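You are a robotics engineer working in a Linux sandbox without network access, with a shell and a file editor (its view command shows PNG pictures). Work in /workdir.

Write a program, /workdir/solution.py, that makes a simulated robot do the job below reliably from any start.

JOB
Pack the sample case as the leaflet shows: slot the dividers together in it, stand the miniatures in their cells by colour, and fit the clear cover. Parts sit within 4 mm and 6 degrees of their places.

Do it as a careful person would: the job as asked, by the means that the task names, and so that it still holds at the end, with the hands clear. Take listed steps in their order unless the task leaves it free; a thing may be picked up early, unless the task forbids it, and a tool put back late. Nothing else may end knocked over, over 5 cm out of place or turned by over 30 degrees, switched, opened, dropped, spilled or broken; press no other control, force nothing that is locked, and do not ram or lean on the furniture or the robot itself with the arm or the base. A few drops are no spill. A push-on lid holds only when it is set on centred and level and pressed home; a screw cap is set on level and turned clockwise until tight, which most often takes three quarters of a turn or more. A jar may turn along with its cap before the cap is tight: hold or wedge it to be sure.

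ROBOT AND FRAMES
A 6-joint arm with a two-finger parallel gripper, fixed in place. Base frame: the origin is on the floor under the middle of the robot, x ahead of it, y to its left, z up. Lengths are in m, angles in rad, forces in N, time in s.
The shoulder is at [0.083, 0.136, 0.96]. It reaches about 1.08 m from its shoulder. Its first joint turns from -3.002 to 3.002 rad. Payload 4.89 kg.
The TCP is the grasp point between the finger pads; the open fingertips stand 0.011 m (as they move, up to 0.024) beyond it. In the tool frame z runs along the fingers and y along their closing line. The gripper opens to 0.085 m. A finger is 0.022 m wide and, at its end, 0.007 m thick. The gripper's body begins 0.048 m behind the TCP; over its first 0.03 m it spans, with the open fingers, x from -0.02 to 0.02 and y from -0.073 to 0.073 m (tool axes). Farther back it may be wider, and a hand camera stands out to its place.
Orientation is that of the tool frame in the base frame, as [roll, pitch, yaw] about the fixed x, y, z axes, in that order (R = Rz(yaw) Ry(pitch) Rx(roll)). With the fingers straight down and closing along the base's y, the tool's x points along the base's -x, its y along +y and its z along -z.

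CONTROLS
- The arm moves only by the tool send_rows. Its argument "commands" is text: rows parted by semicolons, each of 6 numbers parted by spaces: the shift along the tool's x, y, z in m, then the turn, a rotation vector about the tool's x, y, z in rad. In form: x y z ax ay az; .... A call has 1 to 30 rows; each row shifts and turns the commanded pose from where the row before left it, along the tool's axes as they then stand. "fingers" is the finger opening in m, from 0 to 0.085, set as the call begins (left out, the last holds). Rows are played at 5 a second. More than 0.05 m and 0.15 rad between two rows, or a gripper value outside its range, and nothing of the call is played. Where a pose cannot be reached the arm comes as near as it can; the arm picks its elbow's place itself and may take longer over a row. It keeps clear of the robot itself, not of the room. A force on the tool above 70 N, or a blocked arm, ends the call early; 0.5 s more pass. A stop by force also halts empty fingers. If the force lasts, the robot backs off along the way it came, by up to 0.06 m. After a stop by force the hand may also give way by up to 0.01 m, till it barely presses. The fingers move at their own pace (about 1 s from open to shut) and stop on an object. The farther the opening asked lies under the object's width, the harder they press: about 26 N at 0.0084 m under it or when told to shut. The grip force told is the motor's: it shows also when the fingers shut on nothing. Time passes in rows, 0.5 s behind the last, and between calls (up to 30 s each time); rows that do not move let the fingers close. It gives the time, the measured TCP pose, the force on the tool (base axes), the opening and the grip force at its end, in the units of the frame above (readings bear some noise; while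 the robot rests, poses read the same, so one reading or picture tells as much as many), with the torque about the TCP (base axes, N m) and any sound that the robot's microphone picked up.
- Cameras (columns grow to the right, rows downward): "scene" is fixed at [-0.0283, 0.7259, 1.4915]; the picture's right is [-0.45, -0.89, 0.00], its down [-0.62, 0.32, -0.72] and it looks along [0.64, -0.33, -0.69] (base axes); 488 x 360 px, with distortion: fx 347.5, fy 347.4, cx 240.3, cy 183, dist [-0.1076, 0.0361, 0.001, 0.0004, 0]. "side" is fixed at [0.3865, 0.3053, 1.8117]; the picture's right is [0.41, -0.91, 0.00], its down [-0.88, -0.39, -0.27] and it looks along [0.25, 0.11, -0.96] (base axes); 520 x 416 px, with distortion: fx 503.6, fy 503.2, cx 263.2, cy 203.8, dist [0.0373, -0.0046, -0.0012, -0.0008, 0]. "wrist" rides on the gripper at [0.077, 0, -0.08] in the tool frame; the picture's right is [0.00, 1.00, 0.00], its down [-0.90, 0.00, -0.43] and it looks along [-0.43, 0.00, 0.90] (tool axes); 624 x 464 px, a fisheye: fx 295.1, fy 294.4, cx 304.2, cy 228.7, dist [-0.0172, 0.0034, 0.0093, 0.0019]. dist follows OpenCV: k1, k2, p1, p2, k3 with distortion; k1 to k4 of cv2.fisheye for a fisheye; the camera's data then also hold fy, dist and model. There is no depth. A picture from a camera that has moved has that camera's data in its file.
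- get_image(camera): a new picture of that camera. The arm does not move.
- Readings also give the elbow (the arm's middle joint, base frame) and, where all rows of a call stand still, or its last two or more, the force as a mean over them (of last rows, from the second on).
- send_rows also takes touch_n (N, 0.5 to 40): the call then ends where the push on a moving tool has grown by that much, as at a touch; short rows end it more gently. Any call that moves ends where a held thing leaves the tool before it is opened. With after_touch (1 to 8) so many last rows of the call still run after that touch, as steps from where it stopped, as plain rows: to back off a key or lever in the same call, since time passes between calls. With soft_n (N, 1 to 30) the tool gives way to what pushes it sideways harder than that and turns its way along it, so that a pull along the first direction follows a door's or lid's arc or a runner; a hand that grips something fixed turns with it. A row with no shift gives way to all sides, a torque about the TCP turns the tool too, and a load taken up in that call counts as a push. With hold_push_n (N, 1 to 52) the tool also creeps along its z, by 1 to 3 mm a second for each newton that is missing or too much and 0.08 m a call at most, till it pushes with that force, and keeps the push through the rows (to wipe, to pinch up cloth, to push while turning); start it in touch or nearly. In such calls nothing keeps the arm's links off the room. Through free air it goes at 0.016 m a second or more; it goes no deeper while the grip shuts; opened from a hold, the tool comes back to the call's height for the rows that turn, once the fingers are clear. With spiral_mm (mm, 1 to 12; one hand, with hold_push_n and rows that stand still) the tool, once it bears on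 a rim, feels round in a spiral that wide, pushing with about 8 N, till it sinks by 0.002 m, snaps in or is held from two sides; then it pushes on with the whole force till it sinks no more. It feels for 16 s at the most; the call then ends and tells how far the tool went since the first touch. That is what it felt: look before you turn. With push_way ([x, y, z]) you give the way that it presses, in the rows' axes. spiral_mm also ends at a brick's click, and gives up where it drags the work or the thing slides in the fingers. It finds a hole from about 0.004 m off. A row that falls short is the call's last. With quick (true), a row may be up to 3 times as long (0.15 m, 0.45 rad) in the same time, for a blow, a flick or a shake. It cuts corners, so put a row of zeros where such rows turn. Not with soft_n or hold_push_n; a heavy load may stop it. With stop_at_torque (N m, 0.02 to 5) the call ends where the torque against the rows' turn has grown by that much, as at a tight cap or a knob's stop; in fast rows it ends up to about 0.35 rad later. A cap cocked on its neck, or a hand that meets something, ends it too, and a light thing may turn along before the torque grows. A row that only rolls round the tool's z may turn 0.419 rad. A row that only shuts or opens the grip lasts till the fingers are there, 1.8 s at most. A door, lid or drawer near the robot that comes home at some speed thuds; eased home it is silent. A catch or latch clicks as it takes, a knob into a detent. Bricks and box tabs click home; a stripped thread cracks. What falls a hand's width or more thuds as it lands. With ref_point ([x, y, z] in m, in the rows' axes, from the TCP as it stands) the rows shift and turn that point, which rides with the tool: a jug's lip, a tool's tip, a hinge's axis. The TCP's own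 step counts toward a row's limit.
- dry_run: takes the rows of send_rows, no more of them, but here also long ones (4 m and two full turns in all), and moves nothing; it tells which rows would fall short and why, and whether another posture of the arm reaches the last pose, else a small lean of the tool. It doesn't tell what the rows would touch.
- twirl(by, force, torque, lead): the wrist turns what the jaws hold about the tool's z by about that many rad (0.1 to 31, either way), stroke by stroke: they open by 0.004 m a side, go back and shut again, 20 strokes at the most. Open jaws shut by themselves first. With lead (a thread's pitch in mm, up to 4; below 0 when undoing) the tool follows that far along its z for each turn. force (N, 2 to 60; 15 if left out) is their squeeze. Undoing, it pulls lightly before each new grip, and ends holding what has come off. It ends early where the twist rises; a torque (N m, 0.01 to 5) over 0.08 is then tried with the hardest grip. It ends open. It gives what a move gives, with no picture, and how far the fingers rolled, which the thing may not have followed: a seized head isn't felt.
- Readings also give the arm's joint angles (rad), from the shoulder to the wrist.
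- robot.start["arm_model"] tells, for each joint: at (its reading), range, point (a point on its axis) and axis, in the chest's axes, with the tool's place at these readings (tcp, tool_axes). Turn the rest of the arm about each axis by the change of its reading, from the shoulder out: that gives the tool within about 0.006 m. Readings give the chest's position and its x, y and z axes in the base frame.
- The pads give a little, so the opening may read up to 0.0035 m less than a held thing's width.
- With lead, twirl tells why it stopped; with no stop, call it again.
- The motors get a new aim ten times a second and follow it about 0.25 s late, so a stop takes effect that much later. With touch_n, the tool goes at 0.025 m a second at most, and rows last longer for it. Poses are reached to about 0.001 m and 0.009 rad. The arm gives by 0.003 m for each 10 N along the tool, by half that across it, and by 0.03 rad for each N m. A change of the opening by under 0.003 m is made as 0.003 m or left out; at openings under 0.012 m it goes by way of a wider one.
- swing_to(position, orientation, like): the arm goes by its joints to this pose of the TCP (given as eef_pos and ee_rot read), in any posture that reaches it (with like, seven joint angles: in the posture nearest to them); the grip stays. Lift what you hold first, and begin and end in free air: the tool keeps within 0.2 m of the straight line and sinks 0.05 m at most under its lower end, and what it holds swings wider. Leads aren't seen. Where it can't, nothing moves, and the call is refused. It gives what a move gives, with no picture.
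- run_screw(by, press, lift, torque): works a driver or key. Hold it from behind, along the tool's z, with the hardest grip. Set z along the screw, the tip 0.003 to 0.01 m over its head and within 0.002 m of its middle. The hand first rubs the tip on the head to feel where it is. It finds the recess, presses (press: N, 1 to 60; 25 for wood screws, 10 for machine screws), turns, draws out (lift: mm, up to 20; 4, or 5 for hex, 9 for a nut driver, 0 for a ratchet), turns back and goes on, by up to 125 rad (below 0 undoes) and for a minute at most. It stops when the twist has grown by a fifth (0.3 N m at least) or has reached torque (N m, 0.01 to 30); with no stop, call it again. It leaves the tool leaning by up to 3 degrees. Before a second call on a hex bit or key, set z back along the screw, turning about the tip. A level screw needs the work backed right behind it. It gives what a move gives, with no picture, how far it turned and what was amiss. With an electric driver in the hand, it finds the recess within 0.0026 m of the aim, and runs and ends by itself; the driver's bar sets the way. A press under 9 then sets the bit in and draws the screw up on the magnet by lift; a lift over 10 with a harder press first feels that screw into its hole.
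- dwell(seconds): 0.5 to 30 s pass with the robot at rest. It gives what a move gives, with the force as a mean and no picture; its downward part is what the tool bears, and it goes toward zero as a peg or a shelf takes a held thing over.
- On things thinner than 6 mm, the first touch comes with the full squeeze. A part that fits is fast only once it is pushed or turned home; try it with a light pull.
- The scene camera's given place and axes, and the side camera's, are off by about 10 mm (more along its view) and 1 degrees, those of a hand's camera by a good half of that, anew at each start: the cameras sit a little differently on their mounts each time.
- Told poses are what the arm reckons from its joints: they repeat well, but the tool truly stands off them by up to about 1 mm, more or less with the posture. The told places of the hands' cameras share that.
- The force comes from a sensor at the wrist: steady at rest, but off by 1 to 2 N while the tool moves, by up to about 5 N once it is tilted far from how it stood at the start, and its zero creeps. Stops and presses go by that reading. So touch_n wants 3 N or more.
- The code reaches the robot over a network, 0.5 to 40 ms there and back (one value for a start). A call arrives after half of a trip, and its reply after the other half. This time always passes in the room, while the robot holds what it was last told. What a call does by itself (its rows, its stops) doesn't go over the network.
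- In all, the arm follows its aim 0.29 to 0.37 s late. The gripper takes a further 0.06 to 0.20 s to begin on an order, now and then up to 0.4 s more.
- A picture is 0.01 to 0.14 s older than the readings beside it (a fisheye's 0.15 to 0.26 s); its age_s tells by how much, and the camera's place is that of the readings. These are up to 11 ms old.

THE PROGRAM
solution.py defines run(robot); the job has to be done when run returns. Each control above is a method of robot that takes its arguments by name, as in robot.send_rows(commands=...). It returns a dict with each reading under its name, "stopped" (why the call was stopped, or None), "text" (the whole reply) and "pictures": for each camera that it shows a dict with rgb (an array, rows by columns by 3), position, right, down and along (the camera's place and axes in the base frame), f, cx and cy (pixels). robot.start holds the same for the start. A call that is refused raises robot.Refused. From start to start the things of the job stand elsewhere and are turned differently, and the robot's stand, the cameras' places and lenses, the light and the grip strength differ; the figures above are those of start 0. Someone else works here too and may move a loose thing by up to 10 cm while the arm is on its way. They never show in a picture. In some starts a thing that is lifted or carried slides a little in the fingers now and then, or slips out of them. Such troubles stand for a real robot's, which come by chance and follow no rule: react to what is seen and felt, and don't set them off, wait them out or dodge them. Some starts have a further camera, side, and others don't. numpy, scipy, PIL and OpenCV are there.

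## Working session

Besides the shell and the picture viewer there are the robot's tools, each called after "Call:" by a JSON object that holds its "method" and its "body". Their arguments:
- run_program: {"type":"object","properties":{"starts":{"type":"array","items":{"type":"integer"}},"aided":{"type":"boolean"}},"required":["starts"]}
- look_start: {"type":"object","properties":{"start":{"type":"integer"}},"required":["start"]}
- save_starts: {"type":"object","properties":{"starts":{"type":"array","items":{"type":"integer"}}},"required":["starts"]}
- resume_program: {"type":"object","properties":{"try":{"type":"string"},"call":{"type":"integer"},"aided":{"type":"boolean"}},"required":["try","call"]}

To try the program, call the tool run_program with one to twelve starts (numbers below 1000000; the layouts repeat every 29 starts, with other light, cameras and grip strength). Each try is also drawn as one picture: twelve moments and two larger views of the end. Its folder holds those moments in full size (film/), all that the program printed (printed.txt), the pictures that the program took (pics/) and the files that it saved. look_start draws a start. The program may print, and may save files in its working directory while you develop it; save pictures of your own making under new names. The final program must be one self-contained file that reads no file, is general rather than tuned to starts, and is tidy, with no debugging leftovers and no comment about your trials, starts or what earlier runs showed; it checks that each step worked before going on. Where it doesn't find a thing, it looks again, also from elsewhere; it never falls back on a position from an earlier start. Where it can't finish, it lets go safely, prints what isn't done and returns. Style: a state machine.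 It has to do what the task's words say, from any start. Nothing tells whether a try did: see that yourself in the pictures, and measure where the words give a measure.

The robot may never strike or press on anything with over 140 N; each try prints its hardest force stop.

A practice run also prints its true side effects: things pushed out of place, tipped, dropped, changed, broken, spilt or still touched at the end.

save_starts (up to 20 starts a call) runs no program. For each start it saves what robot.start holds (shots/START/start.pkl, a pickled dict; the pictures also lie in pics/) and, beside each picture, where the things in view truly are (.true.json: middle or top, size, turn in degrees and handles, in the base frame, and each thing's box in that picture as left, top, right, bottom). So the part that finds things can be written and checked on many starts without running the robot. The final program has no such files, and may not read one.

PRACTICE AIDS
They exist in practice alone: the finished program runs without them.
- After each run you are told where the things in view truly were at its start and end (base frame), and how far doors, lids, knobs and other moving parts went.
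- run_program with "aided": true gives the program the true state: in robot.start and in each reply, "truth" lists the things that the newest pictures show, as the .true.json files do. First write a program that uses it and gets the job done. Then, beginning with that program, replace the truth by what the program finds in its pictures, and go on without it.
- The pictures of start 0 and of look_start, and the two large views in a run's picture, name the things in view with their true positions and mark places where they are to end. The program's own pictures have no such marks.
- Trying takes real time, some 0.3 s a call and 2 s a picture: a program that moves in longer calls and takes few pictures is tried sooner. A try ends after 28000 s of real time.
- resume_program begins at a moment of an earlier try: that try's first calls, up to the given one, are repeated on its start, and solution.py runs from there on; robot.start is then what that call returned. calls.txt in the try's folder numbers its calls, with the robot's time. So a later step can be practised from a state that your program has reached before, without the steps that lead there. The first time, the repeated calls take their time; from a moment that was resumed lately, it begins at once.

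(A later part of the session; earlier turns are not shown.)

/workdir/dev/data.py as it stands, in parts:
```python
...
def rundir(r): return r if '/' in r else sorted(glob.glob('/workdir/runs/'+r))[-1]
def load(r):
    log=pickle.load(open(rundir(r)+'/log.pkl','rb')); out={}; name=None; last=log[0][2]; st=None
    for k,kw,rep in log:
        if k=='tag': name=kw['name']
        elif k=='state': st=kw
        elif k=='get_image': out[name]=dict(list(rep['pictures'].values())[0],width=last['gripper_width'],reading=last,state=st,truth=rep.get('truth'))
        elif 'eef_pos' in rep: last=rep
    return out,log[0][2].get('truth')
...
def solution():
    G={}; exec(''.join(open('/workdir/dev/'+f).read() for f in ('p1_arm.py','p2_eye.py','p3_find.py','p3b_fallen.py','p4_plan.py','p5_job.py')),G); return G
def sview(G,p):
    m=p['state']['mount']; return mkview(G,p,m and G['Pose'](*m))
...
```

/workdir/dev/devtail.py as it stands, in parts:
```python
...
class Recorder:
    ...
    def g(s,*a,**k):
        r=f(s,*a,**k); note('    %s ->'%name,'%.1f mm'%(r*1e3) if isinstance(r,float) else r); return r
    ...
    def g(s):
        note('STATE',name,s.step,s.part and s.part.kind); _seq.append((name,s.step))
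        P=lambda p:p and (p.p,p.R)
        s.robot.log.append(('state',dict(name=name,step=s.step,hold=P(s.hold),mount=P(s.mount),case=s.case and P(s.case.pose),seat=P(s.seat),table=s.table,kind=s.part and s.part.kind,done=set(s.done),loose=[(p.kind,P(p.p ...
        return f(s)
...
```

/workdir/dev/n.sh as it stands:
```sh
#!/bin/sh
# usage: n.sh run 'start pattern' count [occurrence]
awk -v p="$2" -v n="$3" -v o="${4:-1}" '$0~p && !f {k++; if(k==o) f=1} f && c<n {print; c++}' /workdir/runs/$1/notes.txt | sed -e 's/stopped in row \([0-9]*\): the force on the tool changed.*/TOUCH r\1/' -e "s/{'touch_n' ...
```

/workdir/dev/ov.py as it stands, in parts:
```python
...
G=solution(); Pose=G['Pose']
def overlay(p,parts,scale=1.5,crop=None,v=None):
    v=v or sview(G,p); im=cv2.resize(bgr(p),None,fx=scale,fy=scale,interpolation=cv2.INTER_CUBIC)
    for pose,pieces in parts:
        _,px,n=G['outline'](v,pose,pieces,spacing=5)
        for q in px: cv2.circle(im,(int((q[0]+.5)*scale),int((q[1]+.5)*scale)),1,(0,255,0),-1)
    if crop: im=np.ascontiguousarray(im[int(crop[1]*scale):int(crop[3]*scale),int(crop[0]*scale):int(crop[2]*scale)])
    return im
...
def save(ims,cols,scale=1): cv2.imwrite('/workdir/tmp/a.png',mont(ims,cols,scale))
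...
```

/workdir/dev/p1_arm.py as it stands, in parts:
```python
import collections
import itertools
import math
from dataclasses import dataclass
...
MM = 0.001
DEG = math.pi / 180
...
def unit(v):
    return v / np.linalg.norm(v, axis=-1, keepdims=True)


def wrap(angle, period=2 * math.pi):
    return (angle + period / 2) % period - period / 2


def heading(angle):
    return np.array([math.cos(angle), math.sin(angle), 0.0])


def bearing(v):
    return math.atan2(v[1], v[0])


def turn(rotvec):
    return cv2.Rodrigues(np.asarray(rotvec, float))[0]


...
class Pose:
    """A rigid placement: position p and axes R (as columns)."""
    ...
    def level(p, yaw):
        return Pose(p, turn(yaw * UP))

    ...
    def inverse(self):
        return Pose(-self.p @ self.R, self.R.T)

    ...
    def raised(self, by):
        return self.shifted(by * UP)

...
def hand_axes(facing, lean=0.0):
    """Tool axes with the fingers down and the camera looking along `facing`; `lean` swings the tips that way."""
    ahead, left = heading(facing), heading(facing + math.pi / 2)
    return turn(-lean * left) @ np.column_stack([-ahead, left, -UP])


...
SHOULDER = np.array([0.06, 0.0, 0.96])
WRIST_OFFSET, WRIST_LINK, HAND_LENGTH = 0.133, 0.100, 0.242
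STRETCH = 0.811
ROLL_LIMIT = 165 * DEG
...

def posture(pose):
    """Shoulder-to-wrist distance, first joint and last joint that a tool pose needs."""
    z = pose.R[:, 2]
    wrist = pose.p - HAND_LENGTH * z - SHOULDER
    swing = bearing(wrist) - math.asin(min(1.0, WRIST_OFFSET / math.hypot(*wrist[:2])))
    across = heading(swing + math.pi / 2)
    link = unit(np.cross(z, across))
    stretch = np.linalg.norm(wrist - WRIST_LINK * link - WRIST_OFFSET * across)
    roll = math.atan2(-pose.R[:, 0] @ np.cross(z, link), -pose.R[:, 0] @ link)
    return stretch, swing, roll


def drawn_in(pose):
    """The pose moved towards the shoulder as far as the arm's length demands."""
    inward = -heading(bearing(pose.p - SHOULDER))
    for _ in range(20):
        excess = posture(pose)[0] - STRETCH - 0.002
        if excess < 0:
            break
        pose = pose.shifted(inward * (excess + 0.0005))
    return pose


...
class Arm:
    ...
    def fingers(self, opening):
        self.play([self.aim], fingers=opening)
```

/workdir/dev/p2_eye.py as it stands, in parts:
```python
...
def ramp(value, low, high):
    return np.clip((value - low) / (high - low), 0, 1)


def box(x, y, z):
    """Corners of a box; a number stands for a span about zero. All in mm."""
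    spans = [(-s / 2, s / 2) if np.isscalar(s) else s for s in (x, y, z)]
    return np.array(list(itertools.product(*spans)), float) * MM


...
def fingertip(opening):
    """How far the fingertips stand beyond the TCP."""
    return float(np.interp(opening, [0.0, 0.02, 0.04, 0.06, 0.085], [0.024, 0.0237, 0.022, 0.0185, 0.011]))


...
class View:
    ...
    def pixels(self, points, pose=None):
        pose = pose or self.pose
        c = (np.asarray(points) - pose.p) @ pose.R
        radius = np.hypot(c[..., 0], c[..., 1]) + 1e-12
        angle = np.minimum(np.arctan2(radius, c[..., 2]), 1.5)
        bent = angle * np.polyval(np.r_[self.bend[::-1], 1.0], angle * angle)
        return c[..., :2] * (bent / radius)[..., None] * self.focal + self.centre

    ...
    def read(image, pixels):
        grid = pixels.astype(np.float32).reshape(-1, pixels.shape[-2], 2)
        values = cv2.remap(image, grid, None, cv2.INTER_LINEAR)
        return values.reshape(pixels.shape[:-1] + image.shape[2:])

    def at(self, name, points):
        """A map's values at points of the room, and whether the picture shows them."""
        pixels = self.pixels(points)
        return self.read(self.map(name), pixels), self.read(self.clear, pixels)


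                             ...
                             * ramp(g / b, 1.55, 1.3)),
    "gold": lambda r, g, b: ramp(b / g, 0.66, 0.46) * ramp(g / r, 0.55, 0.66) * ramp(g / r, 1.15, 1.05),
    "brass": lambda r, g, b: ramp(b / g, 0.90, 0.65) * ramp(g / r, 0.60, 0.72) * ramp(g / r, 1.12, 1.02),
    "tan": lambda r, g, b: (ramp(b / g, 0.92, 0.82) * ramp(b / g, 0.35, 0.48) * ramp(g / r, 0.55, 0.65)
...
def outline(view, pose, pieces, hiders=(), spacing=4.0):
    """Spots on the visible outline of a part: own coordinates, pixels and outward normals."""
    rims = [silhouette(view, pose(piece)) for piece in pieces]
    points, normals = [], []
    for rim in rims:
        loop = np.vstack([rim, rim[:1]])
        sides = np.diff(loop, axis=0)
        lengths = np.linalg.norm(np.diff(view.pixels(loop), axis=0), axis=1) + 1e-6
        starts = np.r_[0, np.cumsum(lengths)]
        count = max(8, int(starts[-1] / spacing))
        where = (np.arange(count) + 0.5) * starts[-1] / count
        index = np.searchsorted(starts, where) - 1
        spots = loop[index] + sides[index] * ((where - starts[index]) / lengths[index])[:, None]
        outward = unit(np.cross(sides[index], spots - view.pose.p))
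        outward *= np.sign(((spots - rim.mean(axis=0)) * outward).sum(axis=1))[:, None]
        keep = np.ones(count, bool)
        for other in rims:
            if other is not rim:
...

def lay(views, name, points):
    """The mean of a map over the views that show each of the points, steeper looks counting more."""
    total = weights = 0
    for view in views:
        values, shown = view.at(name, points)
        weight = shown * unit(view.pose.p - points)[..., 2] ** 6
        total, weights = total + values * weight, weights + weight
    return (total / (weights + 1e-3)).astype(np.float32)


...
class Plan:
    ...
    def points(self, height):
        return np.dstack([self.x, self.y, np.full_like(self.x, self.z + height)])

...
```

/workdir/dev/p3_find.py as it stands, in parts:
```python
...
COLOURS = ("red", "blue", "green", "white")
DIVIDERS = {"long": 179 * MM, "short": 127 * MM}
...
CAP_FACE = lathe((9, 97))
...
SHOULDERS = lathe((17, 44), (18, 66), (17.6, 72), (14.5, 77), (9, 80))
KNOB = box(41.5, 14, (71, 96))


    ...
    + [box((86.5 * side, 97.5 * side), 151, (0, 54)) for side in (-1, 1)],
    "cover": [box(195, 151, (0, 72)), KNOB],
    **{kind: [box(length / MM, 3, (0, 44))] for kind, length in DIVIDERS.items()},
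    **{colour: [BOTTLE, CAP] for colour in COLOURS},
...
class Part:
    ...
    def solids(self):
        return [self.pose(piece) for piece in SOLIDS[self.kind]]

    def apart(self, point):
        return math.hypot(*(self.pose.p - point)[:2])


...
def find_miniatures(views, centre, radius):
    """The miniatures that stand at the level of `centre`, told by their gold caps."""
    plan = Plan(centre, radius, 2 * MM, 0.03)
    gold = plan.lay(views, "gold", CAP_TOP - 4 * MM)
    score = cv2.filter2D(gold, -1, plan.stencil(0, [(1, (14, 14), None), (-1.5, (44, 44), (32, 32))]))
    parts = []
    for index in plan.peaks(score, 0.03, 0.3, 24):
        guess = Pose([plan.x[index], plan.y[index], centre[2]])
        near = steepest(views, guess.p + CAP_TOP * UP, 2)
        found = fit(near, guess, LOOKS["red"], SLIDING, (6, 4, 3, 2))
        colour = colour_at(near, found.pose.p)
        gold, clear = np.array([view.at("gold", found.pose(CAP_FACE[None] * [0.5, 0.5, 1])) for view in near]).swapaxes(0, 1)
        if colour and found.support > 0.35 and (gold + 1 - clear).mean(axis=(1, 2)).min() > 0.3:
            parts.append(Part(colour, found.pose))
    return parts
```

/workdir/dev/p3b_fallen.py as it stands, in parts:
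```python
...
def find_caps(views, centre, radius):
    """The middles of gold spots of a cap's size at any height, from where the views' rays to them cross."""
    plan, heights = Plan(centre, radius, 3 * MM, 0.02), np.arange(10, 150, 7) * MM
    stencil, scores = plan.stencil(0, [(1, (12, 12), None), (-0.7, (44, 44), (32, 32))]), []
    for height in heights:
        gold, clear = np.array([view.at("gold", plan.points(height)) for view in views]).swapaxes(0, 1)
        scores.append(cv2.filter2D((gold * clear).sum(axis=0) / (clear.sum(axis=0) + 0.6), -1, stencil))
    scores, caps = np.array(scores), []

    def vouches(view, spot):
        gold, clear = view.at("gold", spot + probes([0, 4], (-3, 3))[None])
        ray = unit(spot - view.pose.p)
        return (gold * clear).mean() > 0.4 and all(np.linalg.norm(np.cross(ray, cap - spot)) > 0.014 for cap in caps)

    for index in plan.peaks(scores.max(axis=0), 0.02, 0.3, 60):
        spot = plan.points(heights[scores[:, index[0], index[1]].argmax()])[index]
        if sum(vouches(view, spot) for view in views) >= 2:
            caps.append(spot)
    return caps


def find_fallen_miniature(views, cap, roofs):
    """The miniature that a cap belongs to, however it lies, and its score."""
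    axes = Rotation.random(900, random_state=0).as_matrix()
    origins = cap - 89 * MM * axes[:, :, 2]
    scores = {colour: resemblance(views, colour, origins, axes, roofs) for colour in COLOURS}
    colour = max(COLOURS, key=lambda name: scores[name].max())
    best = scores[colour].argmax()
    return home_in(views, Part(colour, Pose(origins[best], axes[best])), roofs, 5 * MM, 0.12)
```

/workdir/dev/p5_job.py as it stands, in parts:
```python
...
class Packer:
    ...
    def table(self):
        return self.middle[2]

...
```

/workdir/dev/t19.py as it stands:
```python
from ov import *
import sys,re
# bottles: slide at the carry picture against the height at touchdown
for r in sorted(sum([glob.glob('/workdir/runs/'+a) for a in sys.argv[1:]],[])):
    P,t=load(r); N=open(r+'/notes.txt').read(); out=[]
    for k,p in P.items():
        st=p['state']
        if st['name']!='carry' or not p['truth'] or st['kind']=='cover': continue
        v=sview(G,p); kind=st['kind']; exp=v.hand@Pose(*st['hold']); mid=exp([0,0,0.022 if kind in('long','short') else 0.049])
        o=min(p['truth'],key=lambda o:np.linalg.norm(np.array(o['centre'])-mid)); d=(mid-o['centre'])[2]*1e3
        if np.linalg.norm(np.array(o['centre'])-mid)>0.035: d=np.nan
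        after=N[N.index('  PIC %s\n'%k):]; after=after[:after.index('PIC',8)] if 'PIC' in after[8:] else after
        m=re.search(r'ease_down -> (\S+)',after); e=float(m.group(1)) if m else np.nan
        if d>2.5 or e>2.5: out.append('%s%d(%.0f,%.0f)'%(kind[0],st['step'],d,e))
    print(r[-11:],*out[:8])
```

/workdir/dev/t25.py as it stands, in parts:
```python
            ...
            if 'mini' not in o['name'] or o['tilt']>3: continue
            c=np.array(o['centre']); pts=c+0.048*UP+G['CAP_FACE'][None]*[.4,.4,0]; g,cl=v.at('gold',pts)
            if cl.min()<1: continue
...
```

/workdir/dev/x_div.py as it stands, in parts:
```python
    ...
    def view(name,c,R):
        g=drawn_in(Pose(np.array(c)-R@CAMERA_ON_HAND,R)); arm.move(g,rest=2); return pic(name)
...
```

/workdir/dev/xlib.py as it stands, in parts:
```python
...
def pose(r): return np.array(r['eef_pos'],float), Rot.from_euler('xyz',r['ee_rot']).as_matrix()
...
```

```bash
cd /workdir/runs; for d in 0*; do [ -f $d/notes.txt ] && echo -n "$d: " && grep -E "STATE recover|leaves|left the|thud" $d/notes.txt | cut -c1-170 | head -3 | tr '\n' '|' && echo; done | grep -v ': $'; cd ../dev; python3 t19.py '011_*' '012_*'
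```

```text
009_start22:   #212 t327 3  [363.7 571.3 866.4] F [0.2 0.4 0.1] w0.0 stopped in row 3: the held thing left the tool; the commanded pose is |STATE recover 8 blue|
010_start2:   #153 t257 10  [502.  519.7 965.7] F [0.2 0.  0.6] w0.0 stopped in row 5: the held thing left the tool; the commanded pose is |STATE recover 5 red|
012_start14:   #242 t420 18  [594.  426.2 966.2] F [-0.5  0.1  0.5] w0.0 stopped in row 15: the held thing left the tool; the commanded pose is|STATE recover 10 blue|
/011_start0 s2(1,19) s3(1,16) s4(1,16) s4(1,16) s4(17,nan) s4(17,32)
/011_start1 s2(-0,19)
011_start10 s2(1,19) s4(0,18)
011_start11 l0(1,43) l0(1,24) l0(1,15) l0(8,nan) l0(8,nan) l0(8,nan) l0(8,29) l0(-6,22)
/011_start3 s3(-0,19) s4(-1,18) r6(1,44) g11(1,98) g11(0,98) g11(-0,97) g11(1,98) g11(0,97)
/011_start4 s2(-0,19) s3(-1,20)
/011_start5 l0(1,43) s2(0,20)
/011_start7 l1(7,nan) l1(7,nan) l1(7,nan) l1(13,32)
/011_start8
/011_start9 s4(3,23) r7(5,5) b9(4,4) w14(nan,3)
/012_start0 s2(-0,19) s3(1,18) g13(3,2) w14(nan,5)
012_start11 l0(21,-4) l0(23,-0) l0(23,-0) l0(24,39) l0(24,11) l0(13,13) s2(1,18) g13(1,3)
012_start13 s2(0,18)
012_start14 s2(-0,18) s4(-0,18) b8(5,5) b8(-1,77) b8(-1,77) b8(-1,74) b8(-2,76) b8(-1,76)
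012_start16 l0(-0,16) s3(-1,19)
012_start17 s2(-0,19) s3(-0,18)
012_start20 s2(0,19) s3(0,19)
012_start21 r6(3,3) r7(1,3) b9(3,2) g13(5,5)
/012_start3
/012_start5
/012_start7 s2(0,19) s3(1,18) s4(5,4)
/012_start8 s2(-0,18)
```

```bash
cd /workdir/dev; ./n.sh 012_start8 'STATE slot_in 1' 52; python3 t20.py 2>/dev/null | head -14 | cut -c1-200; cat t20.py
```

```text
STATE slot_in 1 long
 #64 t118 4 [755.3 346.9 850.7] F [0.51 0.63 0.12] w2.7 
 #65 t120 8 t5.0 [755.3 347.2 838.6] F [ 0.52 -0.52 -0.38] w2.7 
 #66 t122 4 t5.0 [756.6 344.1 838.6] F [ 0.3 0.87 -0.29] w2.7 
 #67 t123 4 t5.0 [755.7 347.2 833.6] F [ 0.5 0.9 -0.1] w2.7 
 #68 t125 4 t5.0 [755.6 347.5 833.1] F [ 1.33 -1.58 2.19] w2.7 
STATE square_up 1 long
 #69 t126 3 [755.8 348.4 842.7] F [ 0.2 0.8 -0.8] w2.7 
 #70 t127 1 [755. 348.1 862.3] F [0.7 0.4 0. ] w2.7 
 #71 t128 2 [671. 319.8 862.2] F [-0.1 1. 0.4] w2.7 
 #72 t129 5 t10.0 [671.7 319.1 840.2] F [ 0.6 0.2 -0.7] w2.7 
 #73 t131 5 t10.0 [671.7 319.4 837. ] F [-1.5 0.6 8.8] w2.7 
 ease_down -> -0.3 mm
 #74 t132 1 [670.8 319. 858.5] F [0. 0.7 0.4] w2.7 
STATE carry 1 long
 #75 t134 9 [754.3 351.8 855. ] F [0.22 0.72 0.35] w2.7 
 PIC 20
 fit [] 0.95 310 [-0.4 -0.2 0. 0. 0. 3. ] sp [0.07 0.06]
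 fit [] 0.95 310 [-0.4 -0.2 0. 0. 0. 3. ] sp [0.07 0.06]
 fit [] 0.98 51 [ 0. -0.5 0. -1.8 -0. 2.4] sp [0. 0.21]
 fit [] 0.98 51 [ 0. -0. 0. 0. -0. 0.2] sp [0.26 0.21]
 fit [] 0.65 31 [ 0. -0.1 0. -0. 0. -2.3] sp [0. 0.32]
STATE slot_in 1 long
 #77 t136 4 [756.7 346.7 853.9] F [ 0.18 0.52 -0.43] w2.7 
 #78 t138 8 t5.0 [755.8 346.4 842.2] F [-0.13 -0.16 -0.27] w2.7 
 #79 t140 4 t5.0 [754.5 349.1 841.9] F [ 0.09 0.17 -0.4 ] w2.7 
 #80 t141 4 t5.0 [754.5 349.1 842. ] F [ 0.08 0.29 -0.41] w2.7 
 #81 t143 4 t5.0 [754.7 351.1 841.9] F [ 0.39 0.65 -0.11] w2.7 
 #82 t144 4 t5.0 [754.7 351.1 841.9] F [ 0.28 0.66 -0.09] w2.7 
 #83 t146 4 t5.0 [754.5 351.8 842.2] F [ 1.55 -1.31 1.06] w2.7 
 #84 t148 6 t5.0 [755.2 349.1 833.9] F [ 1. -1.1 1. ] w2.7 
 #85 t149 4 t5.0 [755.2 349. 832. ] F [ 1.45 -1.48 0.32] w2.7 
 #86 t150 1 [755.2 349. 832. ] F [ 1.5 -2.2 0.3] w2.7 
 #87 t152 8 t6.0 [754.9 349.2 793.8] F [ 1.1 0.3 -0.3] w2.7 
 #88 t154 5 t6.0 [754.7 349.2 791. ] F [1. 0.7 0.4] w2.7 TOUCH r5
 ease_down -> -0.3 mm
 #89 t155 1 {'fingers': 0.016} [754.7 349.2 790.9] F [0.62 0.61 0.31] w16.0 
 #90 t156 5 [754.9 349.2 840.7] F [-0.14 0.25 0.18] w16.0 
STATE press_divider 1 long
 #91 t160 14 {'fingers': 0.0} [754.4 350.5 850.9] F [0.4 0.1 0.5] w0.0 
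 #92 t162 7 t8.0 [754.4 350.6 819.2] F [ 0.6 0.3 -0.6] w0.0 
 #93 t164 5 t8.0 [754.3 350.3 815.4] F [0.8 0.7 7.2] w0.0 
 ease_down -> -0.6 mm
 #94 t165 2 [753.7 351.1 862.4] F [0.3 0.8 0.4] w0.0 
STATE choose 1 long
STATE approach 2 short
 #95 t168 14 {'fingers': 0.016} [876.5 173.4 850.8] F [ 1.04 0.86 -0.69] w16.0 
 PIC 21
 fit short 0.93 114 [-0. 0. 0. 0. 0. 7.2] sp [1. 0.07]
 minis [] 0
 minis [] 0
STATE take 2 short
import sys,re,glob
for r in sorted(sum([glob.glob('/workdir/runs/'+a) for a in sys.argv[1:]],[])):
    N=open(r+'/notes.txt').read(); out=[]
    for b in N.split('STATE '):
        if b.startswith('slot_in'):
            out.append(b.split()[2][0]+b.split()[1]+':'+','.join('%.0f'%float(x) for x in re.findall(r'ease_down -> (\S+)',b)))
    print(r[-11:],*out)
```

```bash
cd /workdir/dev; ./n.sh 012_start8 'STATE take 17' 24; for s in 0 3 5 7 11 13 16 17 20 21; do ./n.sh 012_start$s 'STATE carry 17' 22 | grep -E "fit cover|ease_down|click|heard" | tr '\n' '|' | cut -c1-220; echo; done; ./n.sh 012_start3 'STATE fit_cover' 7
```

```text
STATE take 17 cover
 #398 t706 2 [779.5 95.3 874.6] F [1.5 1. 0.3] w33.4 
 #399 t708 8 t5.0 [779.5 95.4 839. ] F [ 1.5 1. -0.2] w33.4 
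 #400 t709 1 {'fingers': 0.0} [779.4 95.5 839.5] F [ 1.33 -0.02 1.28] w16.0 
 #401 t711 3 [779.2 95.7 858.7] F [ 1. -0.2 -3.4] w16.0 
STATE carry 17 cover
 #402 t714 14 [726.9 364.4 959.9] F [ 0.88 1.1 -2.36] w16.0 
 PIC 91
 fit [] 0.56 189 [ 1. 0.7 0. 0. 0. -4.4] sp [0.17 0.18]
 fit [] 0.60 190 [0.8 1.1 0. 0. 0. 1.5] sp [0.16 0.17]
 fit cover 0.78 866 [ 2.1 0.4 3. -4.8 -33.2 1.2] sp [0.05 0.05]
STATE fit_cover 17 cover
 #404 t716 1 [728.8 365.1 959.9] F [ 1.1 0.5 -2.3] w16.0 
 #405 t719 16 t5.0 [729.1 365.1 882.7] F [ 1. 0.4 -2.6] w16.0 
 #406 t721 5 t5.0 [728.8 365.5 880.7] F [ 0.3 0.3 -1.7] w16.0 TOUCH r5
 ease_down -> 0.5 mm
 #407 t723 8 {'hold_push_n': 20.0} [728.9 365.4 880.5] F [-3.94 -0.76 14.94] w16.0 
 #408 t724 1 [729. 365.4 880.5] F [-5.4 -1.4 16.9] w16.0 
 #409 t726 1 {'fingers': 0.034} [728.9 365.3 880.5] F [-0.12 0.44 -0.37] w34.6 
 #410 t728 5 [729.4 365.2 920.7] F [ 0.73 0.13 -0.19] w34.6 
STATE check_cover 17 cover
 PIC 92
 fit cover 0.67 804 [ 0.3 0.1 0.3 -4.6 -1.8 -0.4] sp [0.07 0.08]
STATE choose 17 cover
 fit cover 0.84 756 [ 0.2 -0.3 0.2 3.5 -5.5 4.9] sp [0.07 0.06]| ease_down -> 0.9 mm| fit cover 0.69 734 [-1. 0.9 1.1 -4.5 -1.4 -0.1] sp [0.09 0.08]|

 fit cover 0.83 730 [ 0.1 0.3 0.4 -0.7 1.2 -6.8] sp [0.07 0.06]| ease_down -> 0.7 mm| fit cover 0.74 716 [ 0.2 -0.3 1.7 -8.4 5.9 2.9] sp [0.08 0.07]|

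 fit cover 0.87 795 [ 0.1 0.1 0.2 0.2 -0.4 -4.3] sp [0.06 0.05]| ease_down -> 0.6 mm| fit cover 0.81 755 [ 0.1 -0.3 1.5 3.5 3.3 -4.4] sp [0.08 0.08]|

 fit cover 0.87 772 [-0. -0.1 0.1 3.9 2.4 0.1] sp [0.07 0.05]| ease_down -> 0.7 mm| fit cover 0.73 750 [ 0.3 0. 1. -4.4 -1. 2.8] sp [0.07 0.07]|

 fit cover 0.85 690 [ 0.1 -0.1 -4. 5.1 1.2 0.5] sp [0.07 0.06]| ease_down -> 0.8 mm| fit cover 0.83 685 [-0.5 0.2 1.6 2.5 6.2 -0.7] sp [0.09 0.07]|

 fit cover 0.87 715 [-0.4 0.5 0.5 2.1 0.6 -4.1] sp [0.07 0.06]| ease_down -> 1.4 mm| fit cover 0.76 714 [ 0.8 -0.1 1.8 -4.2 -1.4 -2.6] sp [0.09 0.07]|

 fit cover 0.83 781 [ 0.3 1. 0.6 0.9 0.7 -16.5] sp [0.06 0.06]| ease_down -> 2.2 mm| fit cover 0.76 754 [ 0.5 0. 2.1 -5.6 4.2 -11. ] sp [0.08 0.07]|

 fit cover 0.87 764 [-0.5 -0. 0.5 1.1 -6. 1.7] sp [0.06 0.07]| ease_down -> 1.1 mm| fit cover 0.72 743 [-0.3 0.1 1.2 -1.3 -1.3 1. ] sp [0.08 0.07]|

 fit cover 0.81 751 [ 0.1 -0.2 -2.2 -0.9 -4.6 -7.2] sp [0.07 0.05]| ease_down -> 0.7 mm| fit cover 0.70 739 [ 0.5 -0.5 1.2 1.1 0.6 -3.4] sp [0.09 0.07]|

 fit cover 0.83 786 [-0.1 0.1 0.3 -0.4 -1.9 1.6] sp [0.06 0.05]| ease_down -> 0.7 mm| fit cover 0.71 764 [-0.1 0.7 2.1 -4.6 5.9 1.2] sp [0.08 0.07]|

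STATE fit_cover 17 cover
 #333 t593 1 [671.5 368.9 959.3] F [ 0.9 0.6 -2.6] w16.0 
 #334 t597 15 t5.0 [672.2 369.4 884.6] F [ 0.2 1. -2.4] w16.0 
 #335 t598 5 t5.0 [672.1 369.2 883. ] F [ 0.6 0.9 -2.2] w16.0 TOUCH r5
 ease_down -> 0.7 mm
 #336 t601 8 {'hold_push_n': 20.0} [672.2 369.2 882.9] F [-3.48 -0.53 15.17] w16.0 
 #337 t602 1 [672.2 369.2 882.9] F [-2.6 -1.9 18.6] w16.0 
```

```bash
cd /workdir/dev; python3 - <<'EOF'
import re
s=open('p2_eye.py').read()
s=s.replace('''    "gold": lambda r, g, b: ramp(b / g, 0.66, 0.46) * ramp(g / r, 0.55, 0.66) * ramp(g / r, 1.15, 1.05),
''','''    "gold": lambda r, g, b: (np.maximum(ramp(b / g, 0.66, 0.46), ramp(b / g, 0.93, 0.85) * ramp(g, 1.35, 1.55))
                             * ramp(g / r, 0.55, 0.66) * ramp(g / r, 1.15, 1.05)),
''')
s=s.replace("count = max(8, int(starts[-1] / spacing))","count = max(16, int(starts[-1] / spacing))")
open('p2_eye.py','w').write(s)
EOF
python3 t23.py
cat > t26.py <<'EOF'
from ov import *
import sys
Part=G['Part']
for r in sorted(glob.glob('/workdir/runs/012_*')):
    P,t=load(r); g=[p for p in P.values() if p['state']['name']=='survey' and p['state']['mount']][:7]
    V=[sview(G,p) for p in g]; st=g[0]['state']; C=Pose(*st['case'])
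    sc=pickle.load(open(rundir(r)+'/log.pkl','rb'))[0][2]['pictures']['scene']; e,a=np.array(sc['position']),np.array(sc['along']); mid=e+a*(0.74-e[2])/a[2]; mid[2]=st['table']
    F=G['find_miniatures'](V,mid,0.6); roofs=G['Roofs']([Part('case',C)]+F,st['table']); cov=G['find_cover'](V,mid,0.6); out=[]
    caps=G['find_caps'](V,mid,0.6)
    for c in caps:
        if any(np.linalg.norm(p.pose([0,0,.089])-c)<0.02 for p in F): continue
        f,s=G['find_fallen_miniature'](G['steepest'](V,c,4),c,roofs)
        if s>0.2: out.append('%s %.2f z%.0f cov%.0f mid%.0f near%.0f t%.0f'%(f.kind,s,(c[2]-.74)*1e3,cov.apart(c)*1e3 if cov else -1,np.hypot(*(c-mid)[:2])*1e3,min(p.apart(c) for p in F)*1e3,np.degrees(np.arccos(f.pose.R[2,2]))))
    print(r[-8:],len(caps),out)
EOF
python3 t26.py
```

```text
/workdir/runs/012_start0 7 12 []
/workdir/runs/012_start11 7 13 []
/workdir/runs/012_start13 7 12 []
/workdir/runs/012_start14 7 12 []
/workdir/runs/012_start14 44 12 []
/workdir/runs/012_start16 7 11 [('blue ', [0.627, 0.822, 0.789], 'blue', 8, 'r 1.00'), ('white', [0.476, 0.862, 0.789], 'red', 86, 'r 0.96')]
/workdir/runs/012_start16 14 12 [('blue ', [0.627, 0.822, 0.789], 'blue', 8, 'r 1.00'), ('green', [0.599, 0.747, 0.789], 'green', 6, 'r 0.92')]
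/workdir/runs/012_start16 28 13 [('blue ', [0.627, 0.822, 0.789], 'blue', 6, 'r 1.00')]
/workdir/runs/012_start17 24 12 [('white', [0.474, 0.92, 0.789], 'white', 5, 'r 1.01')]
/workdir/runs/012_start17 42 12 [('blue ', [0.517, 0.869, 0.789], 'blue', 6, 'r 0.98'), ('white', [0.474, 0.92, 0.789], 'white', 6, 'r 1.01')]
/workdir/runs/012_start17 67 12 [('blue ', [0.517, 0.869, 0.789], 'blue', 5, 'r 0.98'), ('white', [0.474, 0.92, 0.789], 'white', 5, 'r 1.01')]
/workdir/runs/012_start17 76 12 []
/workdir/runs/012_start20 7 12 []
/workdir/runs/012_start21 7 12 []
/workdir/runs/012_start3 7 12 []
/workdir/runs/012_start5 7 12 []
/workdir/runs/012_start5 62 12 []
/workdir/runs/012_start7 7 12 []
/workdir/runs/012_start8 7 12 []
/workdir/runs/012_start8 33 12 []
/workdir/runs/012_start8 51 12 []
/workdir/runs/012_start8 60 12 []
2_start0 14 ['white 0.30 z81 cov13 mid263 near384 t82', 'white 0.23 z67 cov11 mid282 near398 t143']
_start11 17 ['white 0.35 z74 cov93 mid544 near96 t121', 'white 0.34 z74 cov82 mid527 near84 t66', 'white 0.29 z74 cov117 mid428 near115 t55']
_start13 15 ['white 0.41 z94 cov4 mid460 near464 t115', 'white 0.36 z87 cov17 mid440 near443 t134', 'white 0.24 z17 cov210 mid427 near410 t76']
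_start14 13 ['white 0.34 z73 cov9 mid383 near496 t32', 'white 0.35 z80 cov12 mid396 near512 t163']
_start16 14 ['white 0.35 z94 cov3 mid294 near493 t127', 'red 0.45 z87 cov685 mid392 near86 t145', 'white 0.29 z87 cov21 mid274 near474 t54']
_start17 13 ['white 0.40 z94 cov1 mid324 near314 t157', 'white 0.35 z94 cov22 mid305 near294 t123']
_start20 14 ['white 0.31 z81 cov2 mid416 near430 t62', 'white 0.30 z81 cov18 mid427 near445 t99']
_start21 14 ['white 0.43 z95 cov1 mid458 near457 t44', 'white 0.30 z67 cov112 mid559 near563 t58']
2_start3 14 ['white 0.31 z80 cov12 mid234 near460 t177', 'white 0.35 z94 cov10 mid255 near479 t136']
2_start5 14 ['white 0.39 z87 cov12 mid359 near350 t56', 'white 0.35 z87 cov10 mid338 near330 t101']
2_start7 15 ['white 0.40 z95 cov10 mid444 near342 t134', 'white 0.37 z88 cov12 mid423 near322 t24']
2_start8 15 ['white 0.34 z80 cov3 mid458 near290 t139', 'white 0.41 z87 cov17 mid471 near296 t151', 'white 0.23 z31 cov120 mid476 near353 t164']
```

```bash
cd /workdir/dev; cat > t27.py <<'EOF'
from ov import *
UP=G['UP']; ims=[]
for r,k0 in (('012_start11',7),('012_start16',28)):
    P,t=load(r); g=[P[str(k)] for k in range(k0,k0+7)]; V=[sview(G,p) for p in g]; st=g[0]['state']
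    sc=pickle.load(open(rundir(r)+'/log.pkl','rb'))[0][2]['pictures']['scene']; e,a=np.array(sc['position']),np.array(sc['along']); mid=e+a*(0.74-e[2])/a[2]; mid[2]=st['table']
    F=G['find_miniatures'](V,mid,0.6); T=[np.array(o['centre']) for p in g for o in p['truth'] if 'mini' in o['name']]; cov=G['find_cover'](V,mid,0.6)
    for f in F:
        if min(f.apart(c) for c in T)>0.012:
            print(r,f.kind,f.pose.p,cov and cov.apart(f.pose.p))
            for v in G['steepest'](V,f.pose.p+0.098*UP,2):
                p=g[V.index(v)]; q=v.pixels(f.pose.p+0.098*UP).astype(int); im=cv2.copyMakeBorder(overlay(p,[(f.pose,[G['CAP_FACE']])],3),160,160,160,160,0); ims.append(im[q[1]*3+40:q[1]*3+280,q[0]*3+40:q[0]*3+280])
save(ims,4,1)
EOF
python3 t27.py
```

```text
012_start11 white [0.45 0.43 0.74] 0.5352155406475645
012_start11 white [0.43 0.54 0.74] 0.6299528241211898
012_start11 white [0.85 0.08 0.74] 0.003616409617110471
012_start16 white [0.39 0.56 0.74] 0.4926672826307258
012_start16 white [0.38 0.66 0.74] 0.5689741649565752
012_start16 white [1.01 0.02 0.74] 0.3275026639512409
```

View /workdir/tmp/a.png

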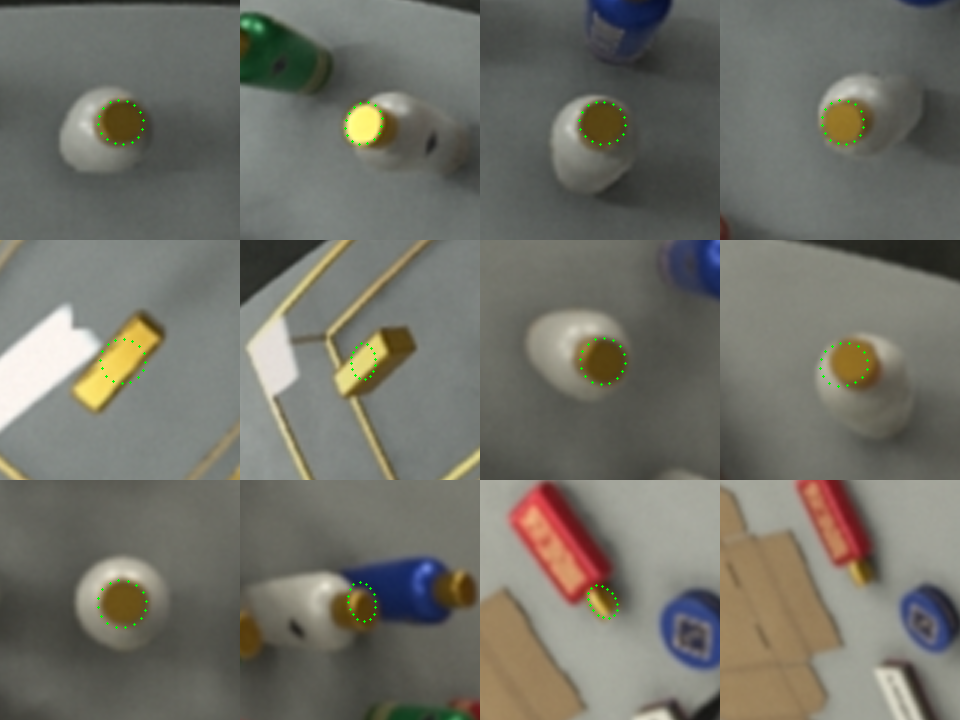

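```bash
cd /workdir/dev; cp p5_job.py p5_old.py; cp p4_plan.py p4_old.py; python3 - <<'EOF'
s=open('p1_arm.py').read()
a=s.index('def posture(pose):'); b=s.index('def drawn_in')
s=s[:a]+'''def wrist_frame(pose):
    """The wrist's place from the shoulder, the first joint's angle and the directions of the two wrist links."""
    z = pose.R[:, 2]
    wrist = pose.p - HAND_LENGTH * z - SHOULDER
    swing = bearing(wrist) - math.asin(min(1.0, WRIST_OFFSET / math.hypot(*wrist[:2])))
    across = heading(swing + math.pi / 2)
    return wrist, swing, across, unit(np.cross(z, across))


def posture(pose):
    """Shoulder-to-wrist distance, first joint and last joint that a tool pose needs."""
    wrist, swing, across, link = wrist_frame(pose)
    stretch = np.linalg.norm(wrist - WRIST_LINK * link - WRIST_OFFSET * across)
    roll = math.atan2(-pose.R[:, 0] @ np.cross(pose.R[:, 2], link), -pose.R[:, 0] @ link)
    return stretch, swing, roll


def wrist_points(pose):
    """Points on the underside of the wrist's housings."""
    wrist, _, across, link = wrist_frame(pose)
    spine = np.array([(0, 0), (0.05, 0), (0.11, 0), (0.1, 0.06), (0.1, 0.12), (0.1, 0.16)]) @ [link, across]
    rim = [0.025 * heading(k * math.pi / 2) - 0.045 * UP for k in range(4)]
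    return (SHOULDER + wrist - spine[:, None] + rim).reshape(-1, 3)


'''+s[b:]
s=s.replace("import collections\n","import collections\nimport functools\n")
s=s.replace('''def turn(rotvec):''','''def span(v):
    """A vector's length on the table's plane."""
    return math.hypot(v[0], v[1])


def turn(rotvec):''')
s=s.replace("math.hypot(*wrist[:2])","span(wrist)")
open('p1_arm.py','w').write(s)

s=open('p3_find.py').read()
s=s.replace("return math.hypot(*(self.pose.p - point)[:2])","return span(self.pose.p - point)")
s=s.replace('''    "cover": [box(195, 151, (0, 72)), KNOB],
''','''    "rack": [box(175, 155, (0, 6))] + [box((44 * side, 66 * side), 155, (0, 24)) for side in (-1, 1)],
    "cover": [box(195, 151, (0, 72)), KNOB],
''')
s=s.replace("KNOB = box(41.5, 14, (71, 96))","KNOB = box(41.5, 14, (71, 96))\nCAP_MIDDLE = 89 * MM * UP")
s=s.replace('''        gold, clear = np.array([view.at("gold", found.pose(CAP_FACE[None] * [0.5, 0.5, 1])) for view in near]).swapaxes(0, 1)
''','''        gold, clear = each(near, "gold", found.pose(CAP_FACE[None] * [0.5, 0.5, 1]))
''')
open('p3_find.py','w').write(s)
s=open('p2_eye.py').read()
s=s.replace('''def lay(views, name, points):''','''def each(views, name, points):
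    """A map's values at the points in each of the views, and whether that view shows them."""
    return np.array([view.at(name, points) for view in views]).swapaxes(0, 1)


def lay(views, name, points):''')
open('p2_eye.py','w').write(s)
s=open('p3b_fallen.py').read()
s=s.replace('np.array([view.at("gold", plan.points(height)) for view in views]).swapaxes(0, 1)','each(views, "gold", plan.points(height))')
s=s.replace("cap - 89 * MM * axes[:, :, 2]","cap - axes @ CAP_MIDDLE")
open('p3b_fallen.py','w').write(s)
EOF
cat > p4_plan.py <<'EOF'


# ---------------------------------------------------------------- choosing grasps

MOST_TILT = 58 * DEG


@functools.lru_cache(maxsize=None)
def hand_points(opening):
    """Points that fill the hand, in its own axes."""
    def filled(*spans):
        corners = box(*spans)
        ticks = [np.linspace(low, high, 2 + int((high - low) / (7 * MM)))
                 for low, high in zip(corners.min(axis=0), corners.max(axis=0))]
        return np.stack(np.meshgrid(*ticks), axis=-1).reshape(-1, 3)

    half, tip = opening / 2 / MM, fingertip(opening) / MM
    finger = np.vstack([filled(22, (half, half + 8), (tip - 38, tip)), filled(27, (half, 47), (-48, -36)),
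                        filled(27, (half, half + 16), (tip - 46, tip - 38)),
                        filled(27, (half, half + 31), (-48, tip - 45))])
    body = [filled(40, 146, (-80, -48)), filled(80, 80, (-190, -75)), filled((-68, -30), 50, (-120, -75)),
            filled((55, 102), 40, (-115, -70)), filled(120, 120, (-200, -190))]
    return np.vstack([finger, finger * [1, -1, 1]] + body)


class Roofs:
    """How high the known things stand over each place of the table."""
    PITCH, SIZE = 2 * MM, 1.3

    def __init__(self, parts, table):
        self.heights = np.full((round(2 * self.SIZE / self.PITCH),) * 2, table, np.float32)
        for solid in sorted((solid for part in parts for solid in part.solids()), key=lambda s: s[:, 2].max()):
            cv2.fillConvexPoly(self.heights, cv2.convexHull(self.cells(solid)), float(solid[:, 2].max()))
        self.heights = cv2.dilate(self.heights, np.ones((3, 3), np.uint8))

    def cells(self, points):
        return np.clip(np.round((points[..., :2] + self.SIZE) / self.PITCH), 0, len(self.heights) - 1).astype(np.int32)

    def over(self, points):
        """How high each point is over the things under it."""
        cells = self.cells(points)
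        return points[..., 2] - self.heights[cells[..., 1], cells[..., 0]]

    def room(self, points):
        """How far each point is from the nearest thing."""
        bare = (self.heights == self.heights.min()).astype(np.uint8)
        cells = self.cells(points)
        return cv2.distanceTransform(bare, cv2.DIST_L2, 3)[cells[..., 1], cells[..., 0]] * self.PITCH


@dataclass
class Grasp:
    """Where the hand goes, the part's pose in the hand, and how thick the part is between the fingers."""
    hand: Pose
    hold: Pose
    thickness: float

    @staticmethod
    def of(pose, grip, thickness):
        return Grasp(pose @ grip, grip.inverse(), thickness * MM)

    @property
    def opening(self):
        return self.thickness + (13 if self.thickness < 20 * MM else 17) * MM


def pinch(point, facing, lean, depth):
    """The hand with its axis through a point and its closed fingertips `depth` beyond it."""
    axes = hand_axes(facing, lean)
    return Pose(point + (depth - fingertip(0.01)) * axes[:, 2], axes)


def cap_pinch(lean):
    """The hand on a miniature's cap, as far down as its shoulder allows."""
    slope = abs(lean) * DEG
    height = 91 + 4 * math.sin(slope)
    depth = min(9.5, (height - 81.5 - 11 * math.sin(slope)) / math.cos(slope))
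    return pinch(height * MM * UP, 0.0, lean * DEG, depth * MM)


def fallen_miniature_grasps(part):
    """Grasps all around a miniature that lies or leans, by its cap or by its body."""
    grips = [(cap_pinch(sign * lean), 18) for lean in (0, 20, 35, 50, 70, 90) for sign in (-1, 1)]
    for height, leans in ((58, (35, 50, 65, 90, 115)), (35, (65, 90, 115, 130)), (12, (115, 130, 150, 180))):
        grips += [(pinch(height * MM * UP, 0.0, sign * lean * DEG, 8 * MM), 30 + height // 11)
                  for lean in leans for sign in (-1, 1)]
    for roll, (grip, thickness) in itertools.product(range(0, 360, 15), grips):
        grasp = Grasp.of(part.pose @ Pose.level((0, 0, 0), bearing(part.pose.R[2]) + roll * DEG), grip, thickness)
        _, slant, upright = grasp.hand.R[2]
        yield 8 * abs(slant) + upright + grip.R[2, 2] + 0.5 * (thickness == 18), grasp


def grasps(part):
    """Ways to take a part, each with what speaks against it."""
    outward = bearing(part.pose.p - SHOULDER)
    if part.kind in DIVIDERS:
        offsets = (0, 22, -22, 60, -60) if part.kind == "long" else (0, 44, -44)
        for flip, lean, offset, depth, sway in itertools.product(
                (0, math.pi), (0, 10, -10, -20, -28, -35, -42), offsets, (33, 24, 13), (0, 3, -3, 5.5, -5.5)):
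            swayed = part.pose @ Pose(R=turn([sway * DEG, 0, 0]))
            grip = pinch(np.array([offset, 0, 44 - depth / 2]) * MM, flip, lean * DEG, depth / 2 * MM)
            yield (abs(lean) / 10 + abs(offset) / 20 + (33 - depth) / 7 + abs(sway) / 2
                   + 0.1 * abs(wrap(part.pose.yaw + flip - outward)), Grasp.of(swayed, grip, 3))
    elif part.kind == "cover":
        for flip, lean in itertools.product((0, math.pi), (0, -15, -30)):
            grip = pinch(88 * MM * UP, flip, lean * DEG, (13 + lean / 6) * MM)
            yield abs(lean) + abs(wrap(part.pose.yaw + flip - outward)), Grasp.of(part.pose, grip, 16)
    elif part.astray:
        yield from fallen_miniature_grasps(part)
    else:
        for swing, lean in itertools.product(range(-165, 180, 15), (0, 10, 20, -20, -28, -35, -42, -48, -54)):
            yield (abs(lean) / 5 + abs(swing) / 90,
                   Grasp.of(Pose.level(part.pose.p, outward + swing * DEG), cap_pinch(lean), 18))


def turned_alike(kind, pose):
    """All the poses in which a part of this kind looks the same."""
    return [pose @ Pose.level((0, 0, 0), yaw * DEG) for yaw in range(0, 360, 15 if kind in COLOURS else 180)]


def shortfall(hand, opening, roofs, lift):
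    """By how much a hand pose lacks reach or room; 0 if it is fine."""
    lack = max(0.0, math.cos(MOST_TILT) + hand.R[2, 2])
    if lack:
        return 0.1 + lack
    for pose in (hand, hand.raised(lift)):
        stretch, _, roll = posture(pose)
        lack += 3 * max(0.0, stretch - STRETCH, 0.25 - stretch) + 0.2 * max(0.0, abs(roll) - ROLL_LIMIT)
    if lack > 0.02:
        return 0.05 + lack
    return lack + max(0.0, MM - roofs.over(np.vstack([hand(hand_points(opening)), wrist_points(hand)])).min())


def best_seat(kind, place, hold, opening, roofs):
    """Of the poses that fill a place, the handiest for a part held this way, and its shortfall."""
    grip, best = hold.inverse(), None

    def handiness(seat):
        stretch, _, roll = posture(seat @ grip)
        return stretch + 0.03 * abs(roll) + abs((seat @ grip).R[2, 1])

    for seat in sorted(turned_alike(kind, place), key=handiness):
        lack = shortfall(seat @ grip, opening, roofs, 0.06)
        if best is None or lack < best[1]:
            best = seat, lack
        if lack == 0:
            break
    return best


def best_grasp(part, places, roofs):
    """The plainest grasp with reach and room where the part is and at the first place that allows it; its shortfall."""
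    options = [grasp for _, grasp in sorted(grasps(part), key=lambda option: option[0])]
    lacks, best = {}, None
    for place, (index, grasp) in itertools.product(places, enumerate(options)):
        if index not in lacks:
            lacks[index] = shortfall(grasp.hand, grasp.opening, roofs, 0.04)
        if best is None or lacks[index] < min(best[1], 0.05):
            lack = lacks[index] + best_seat(part.kind, place, grasp.hold, grasp.opening, roofs)[1]
            if best is None or lack < best[1]:
                best = grasp, lack
        if best[1] == 0:
            break
    return best
EOF
```

```text
(no output)
```

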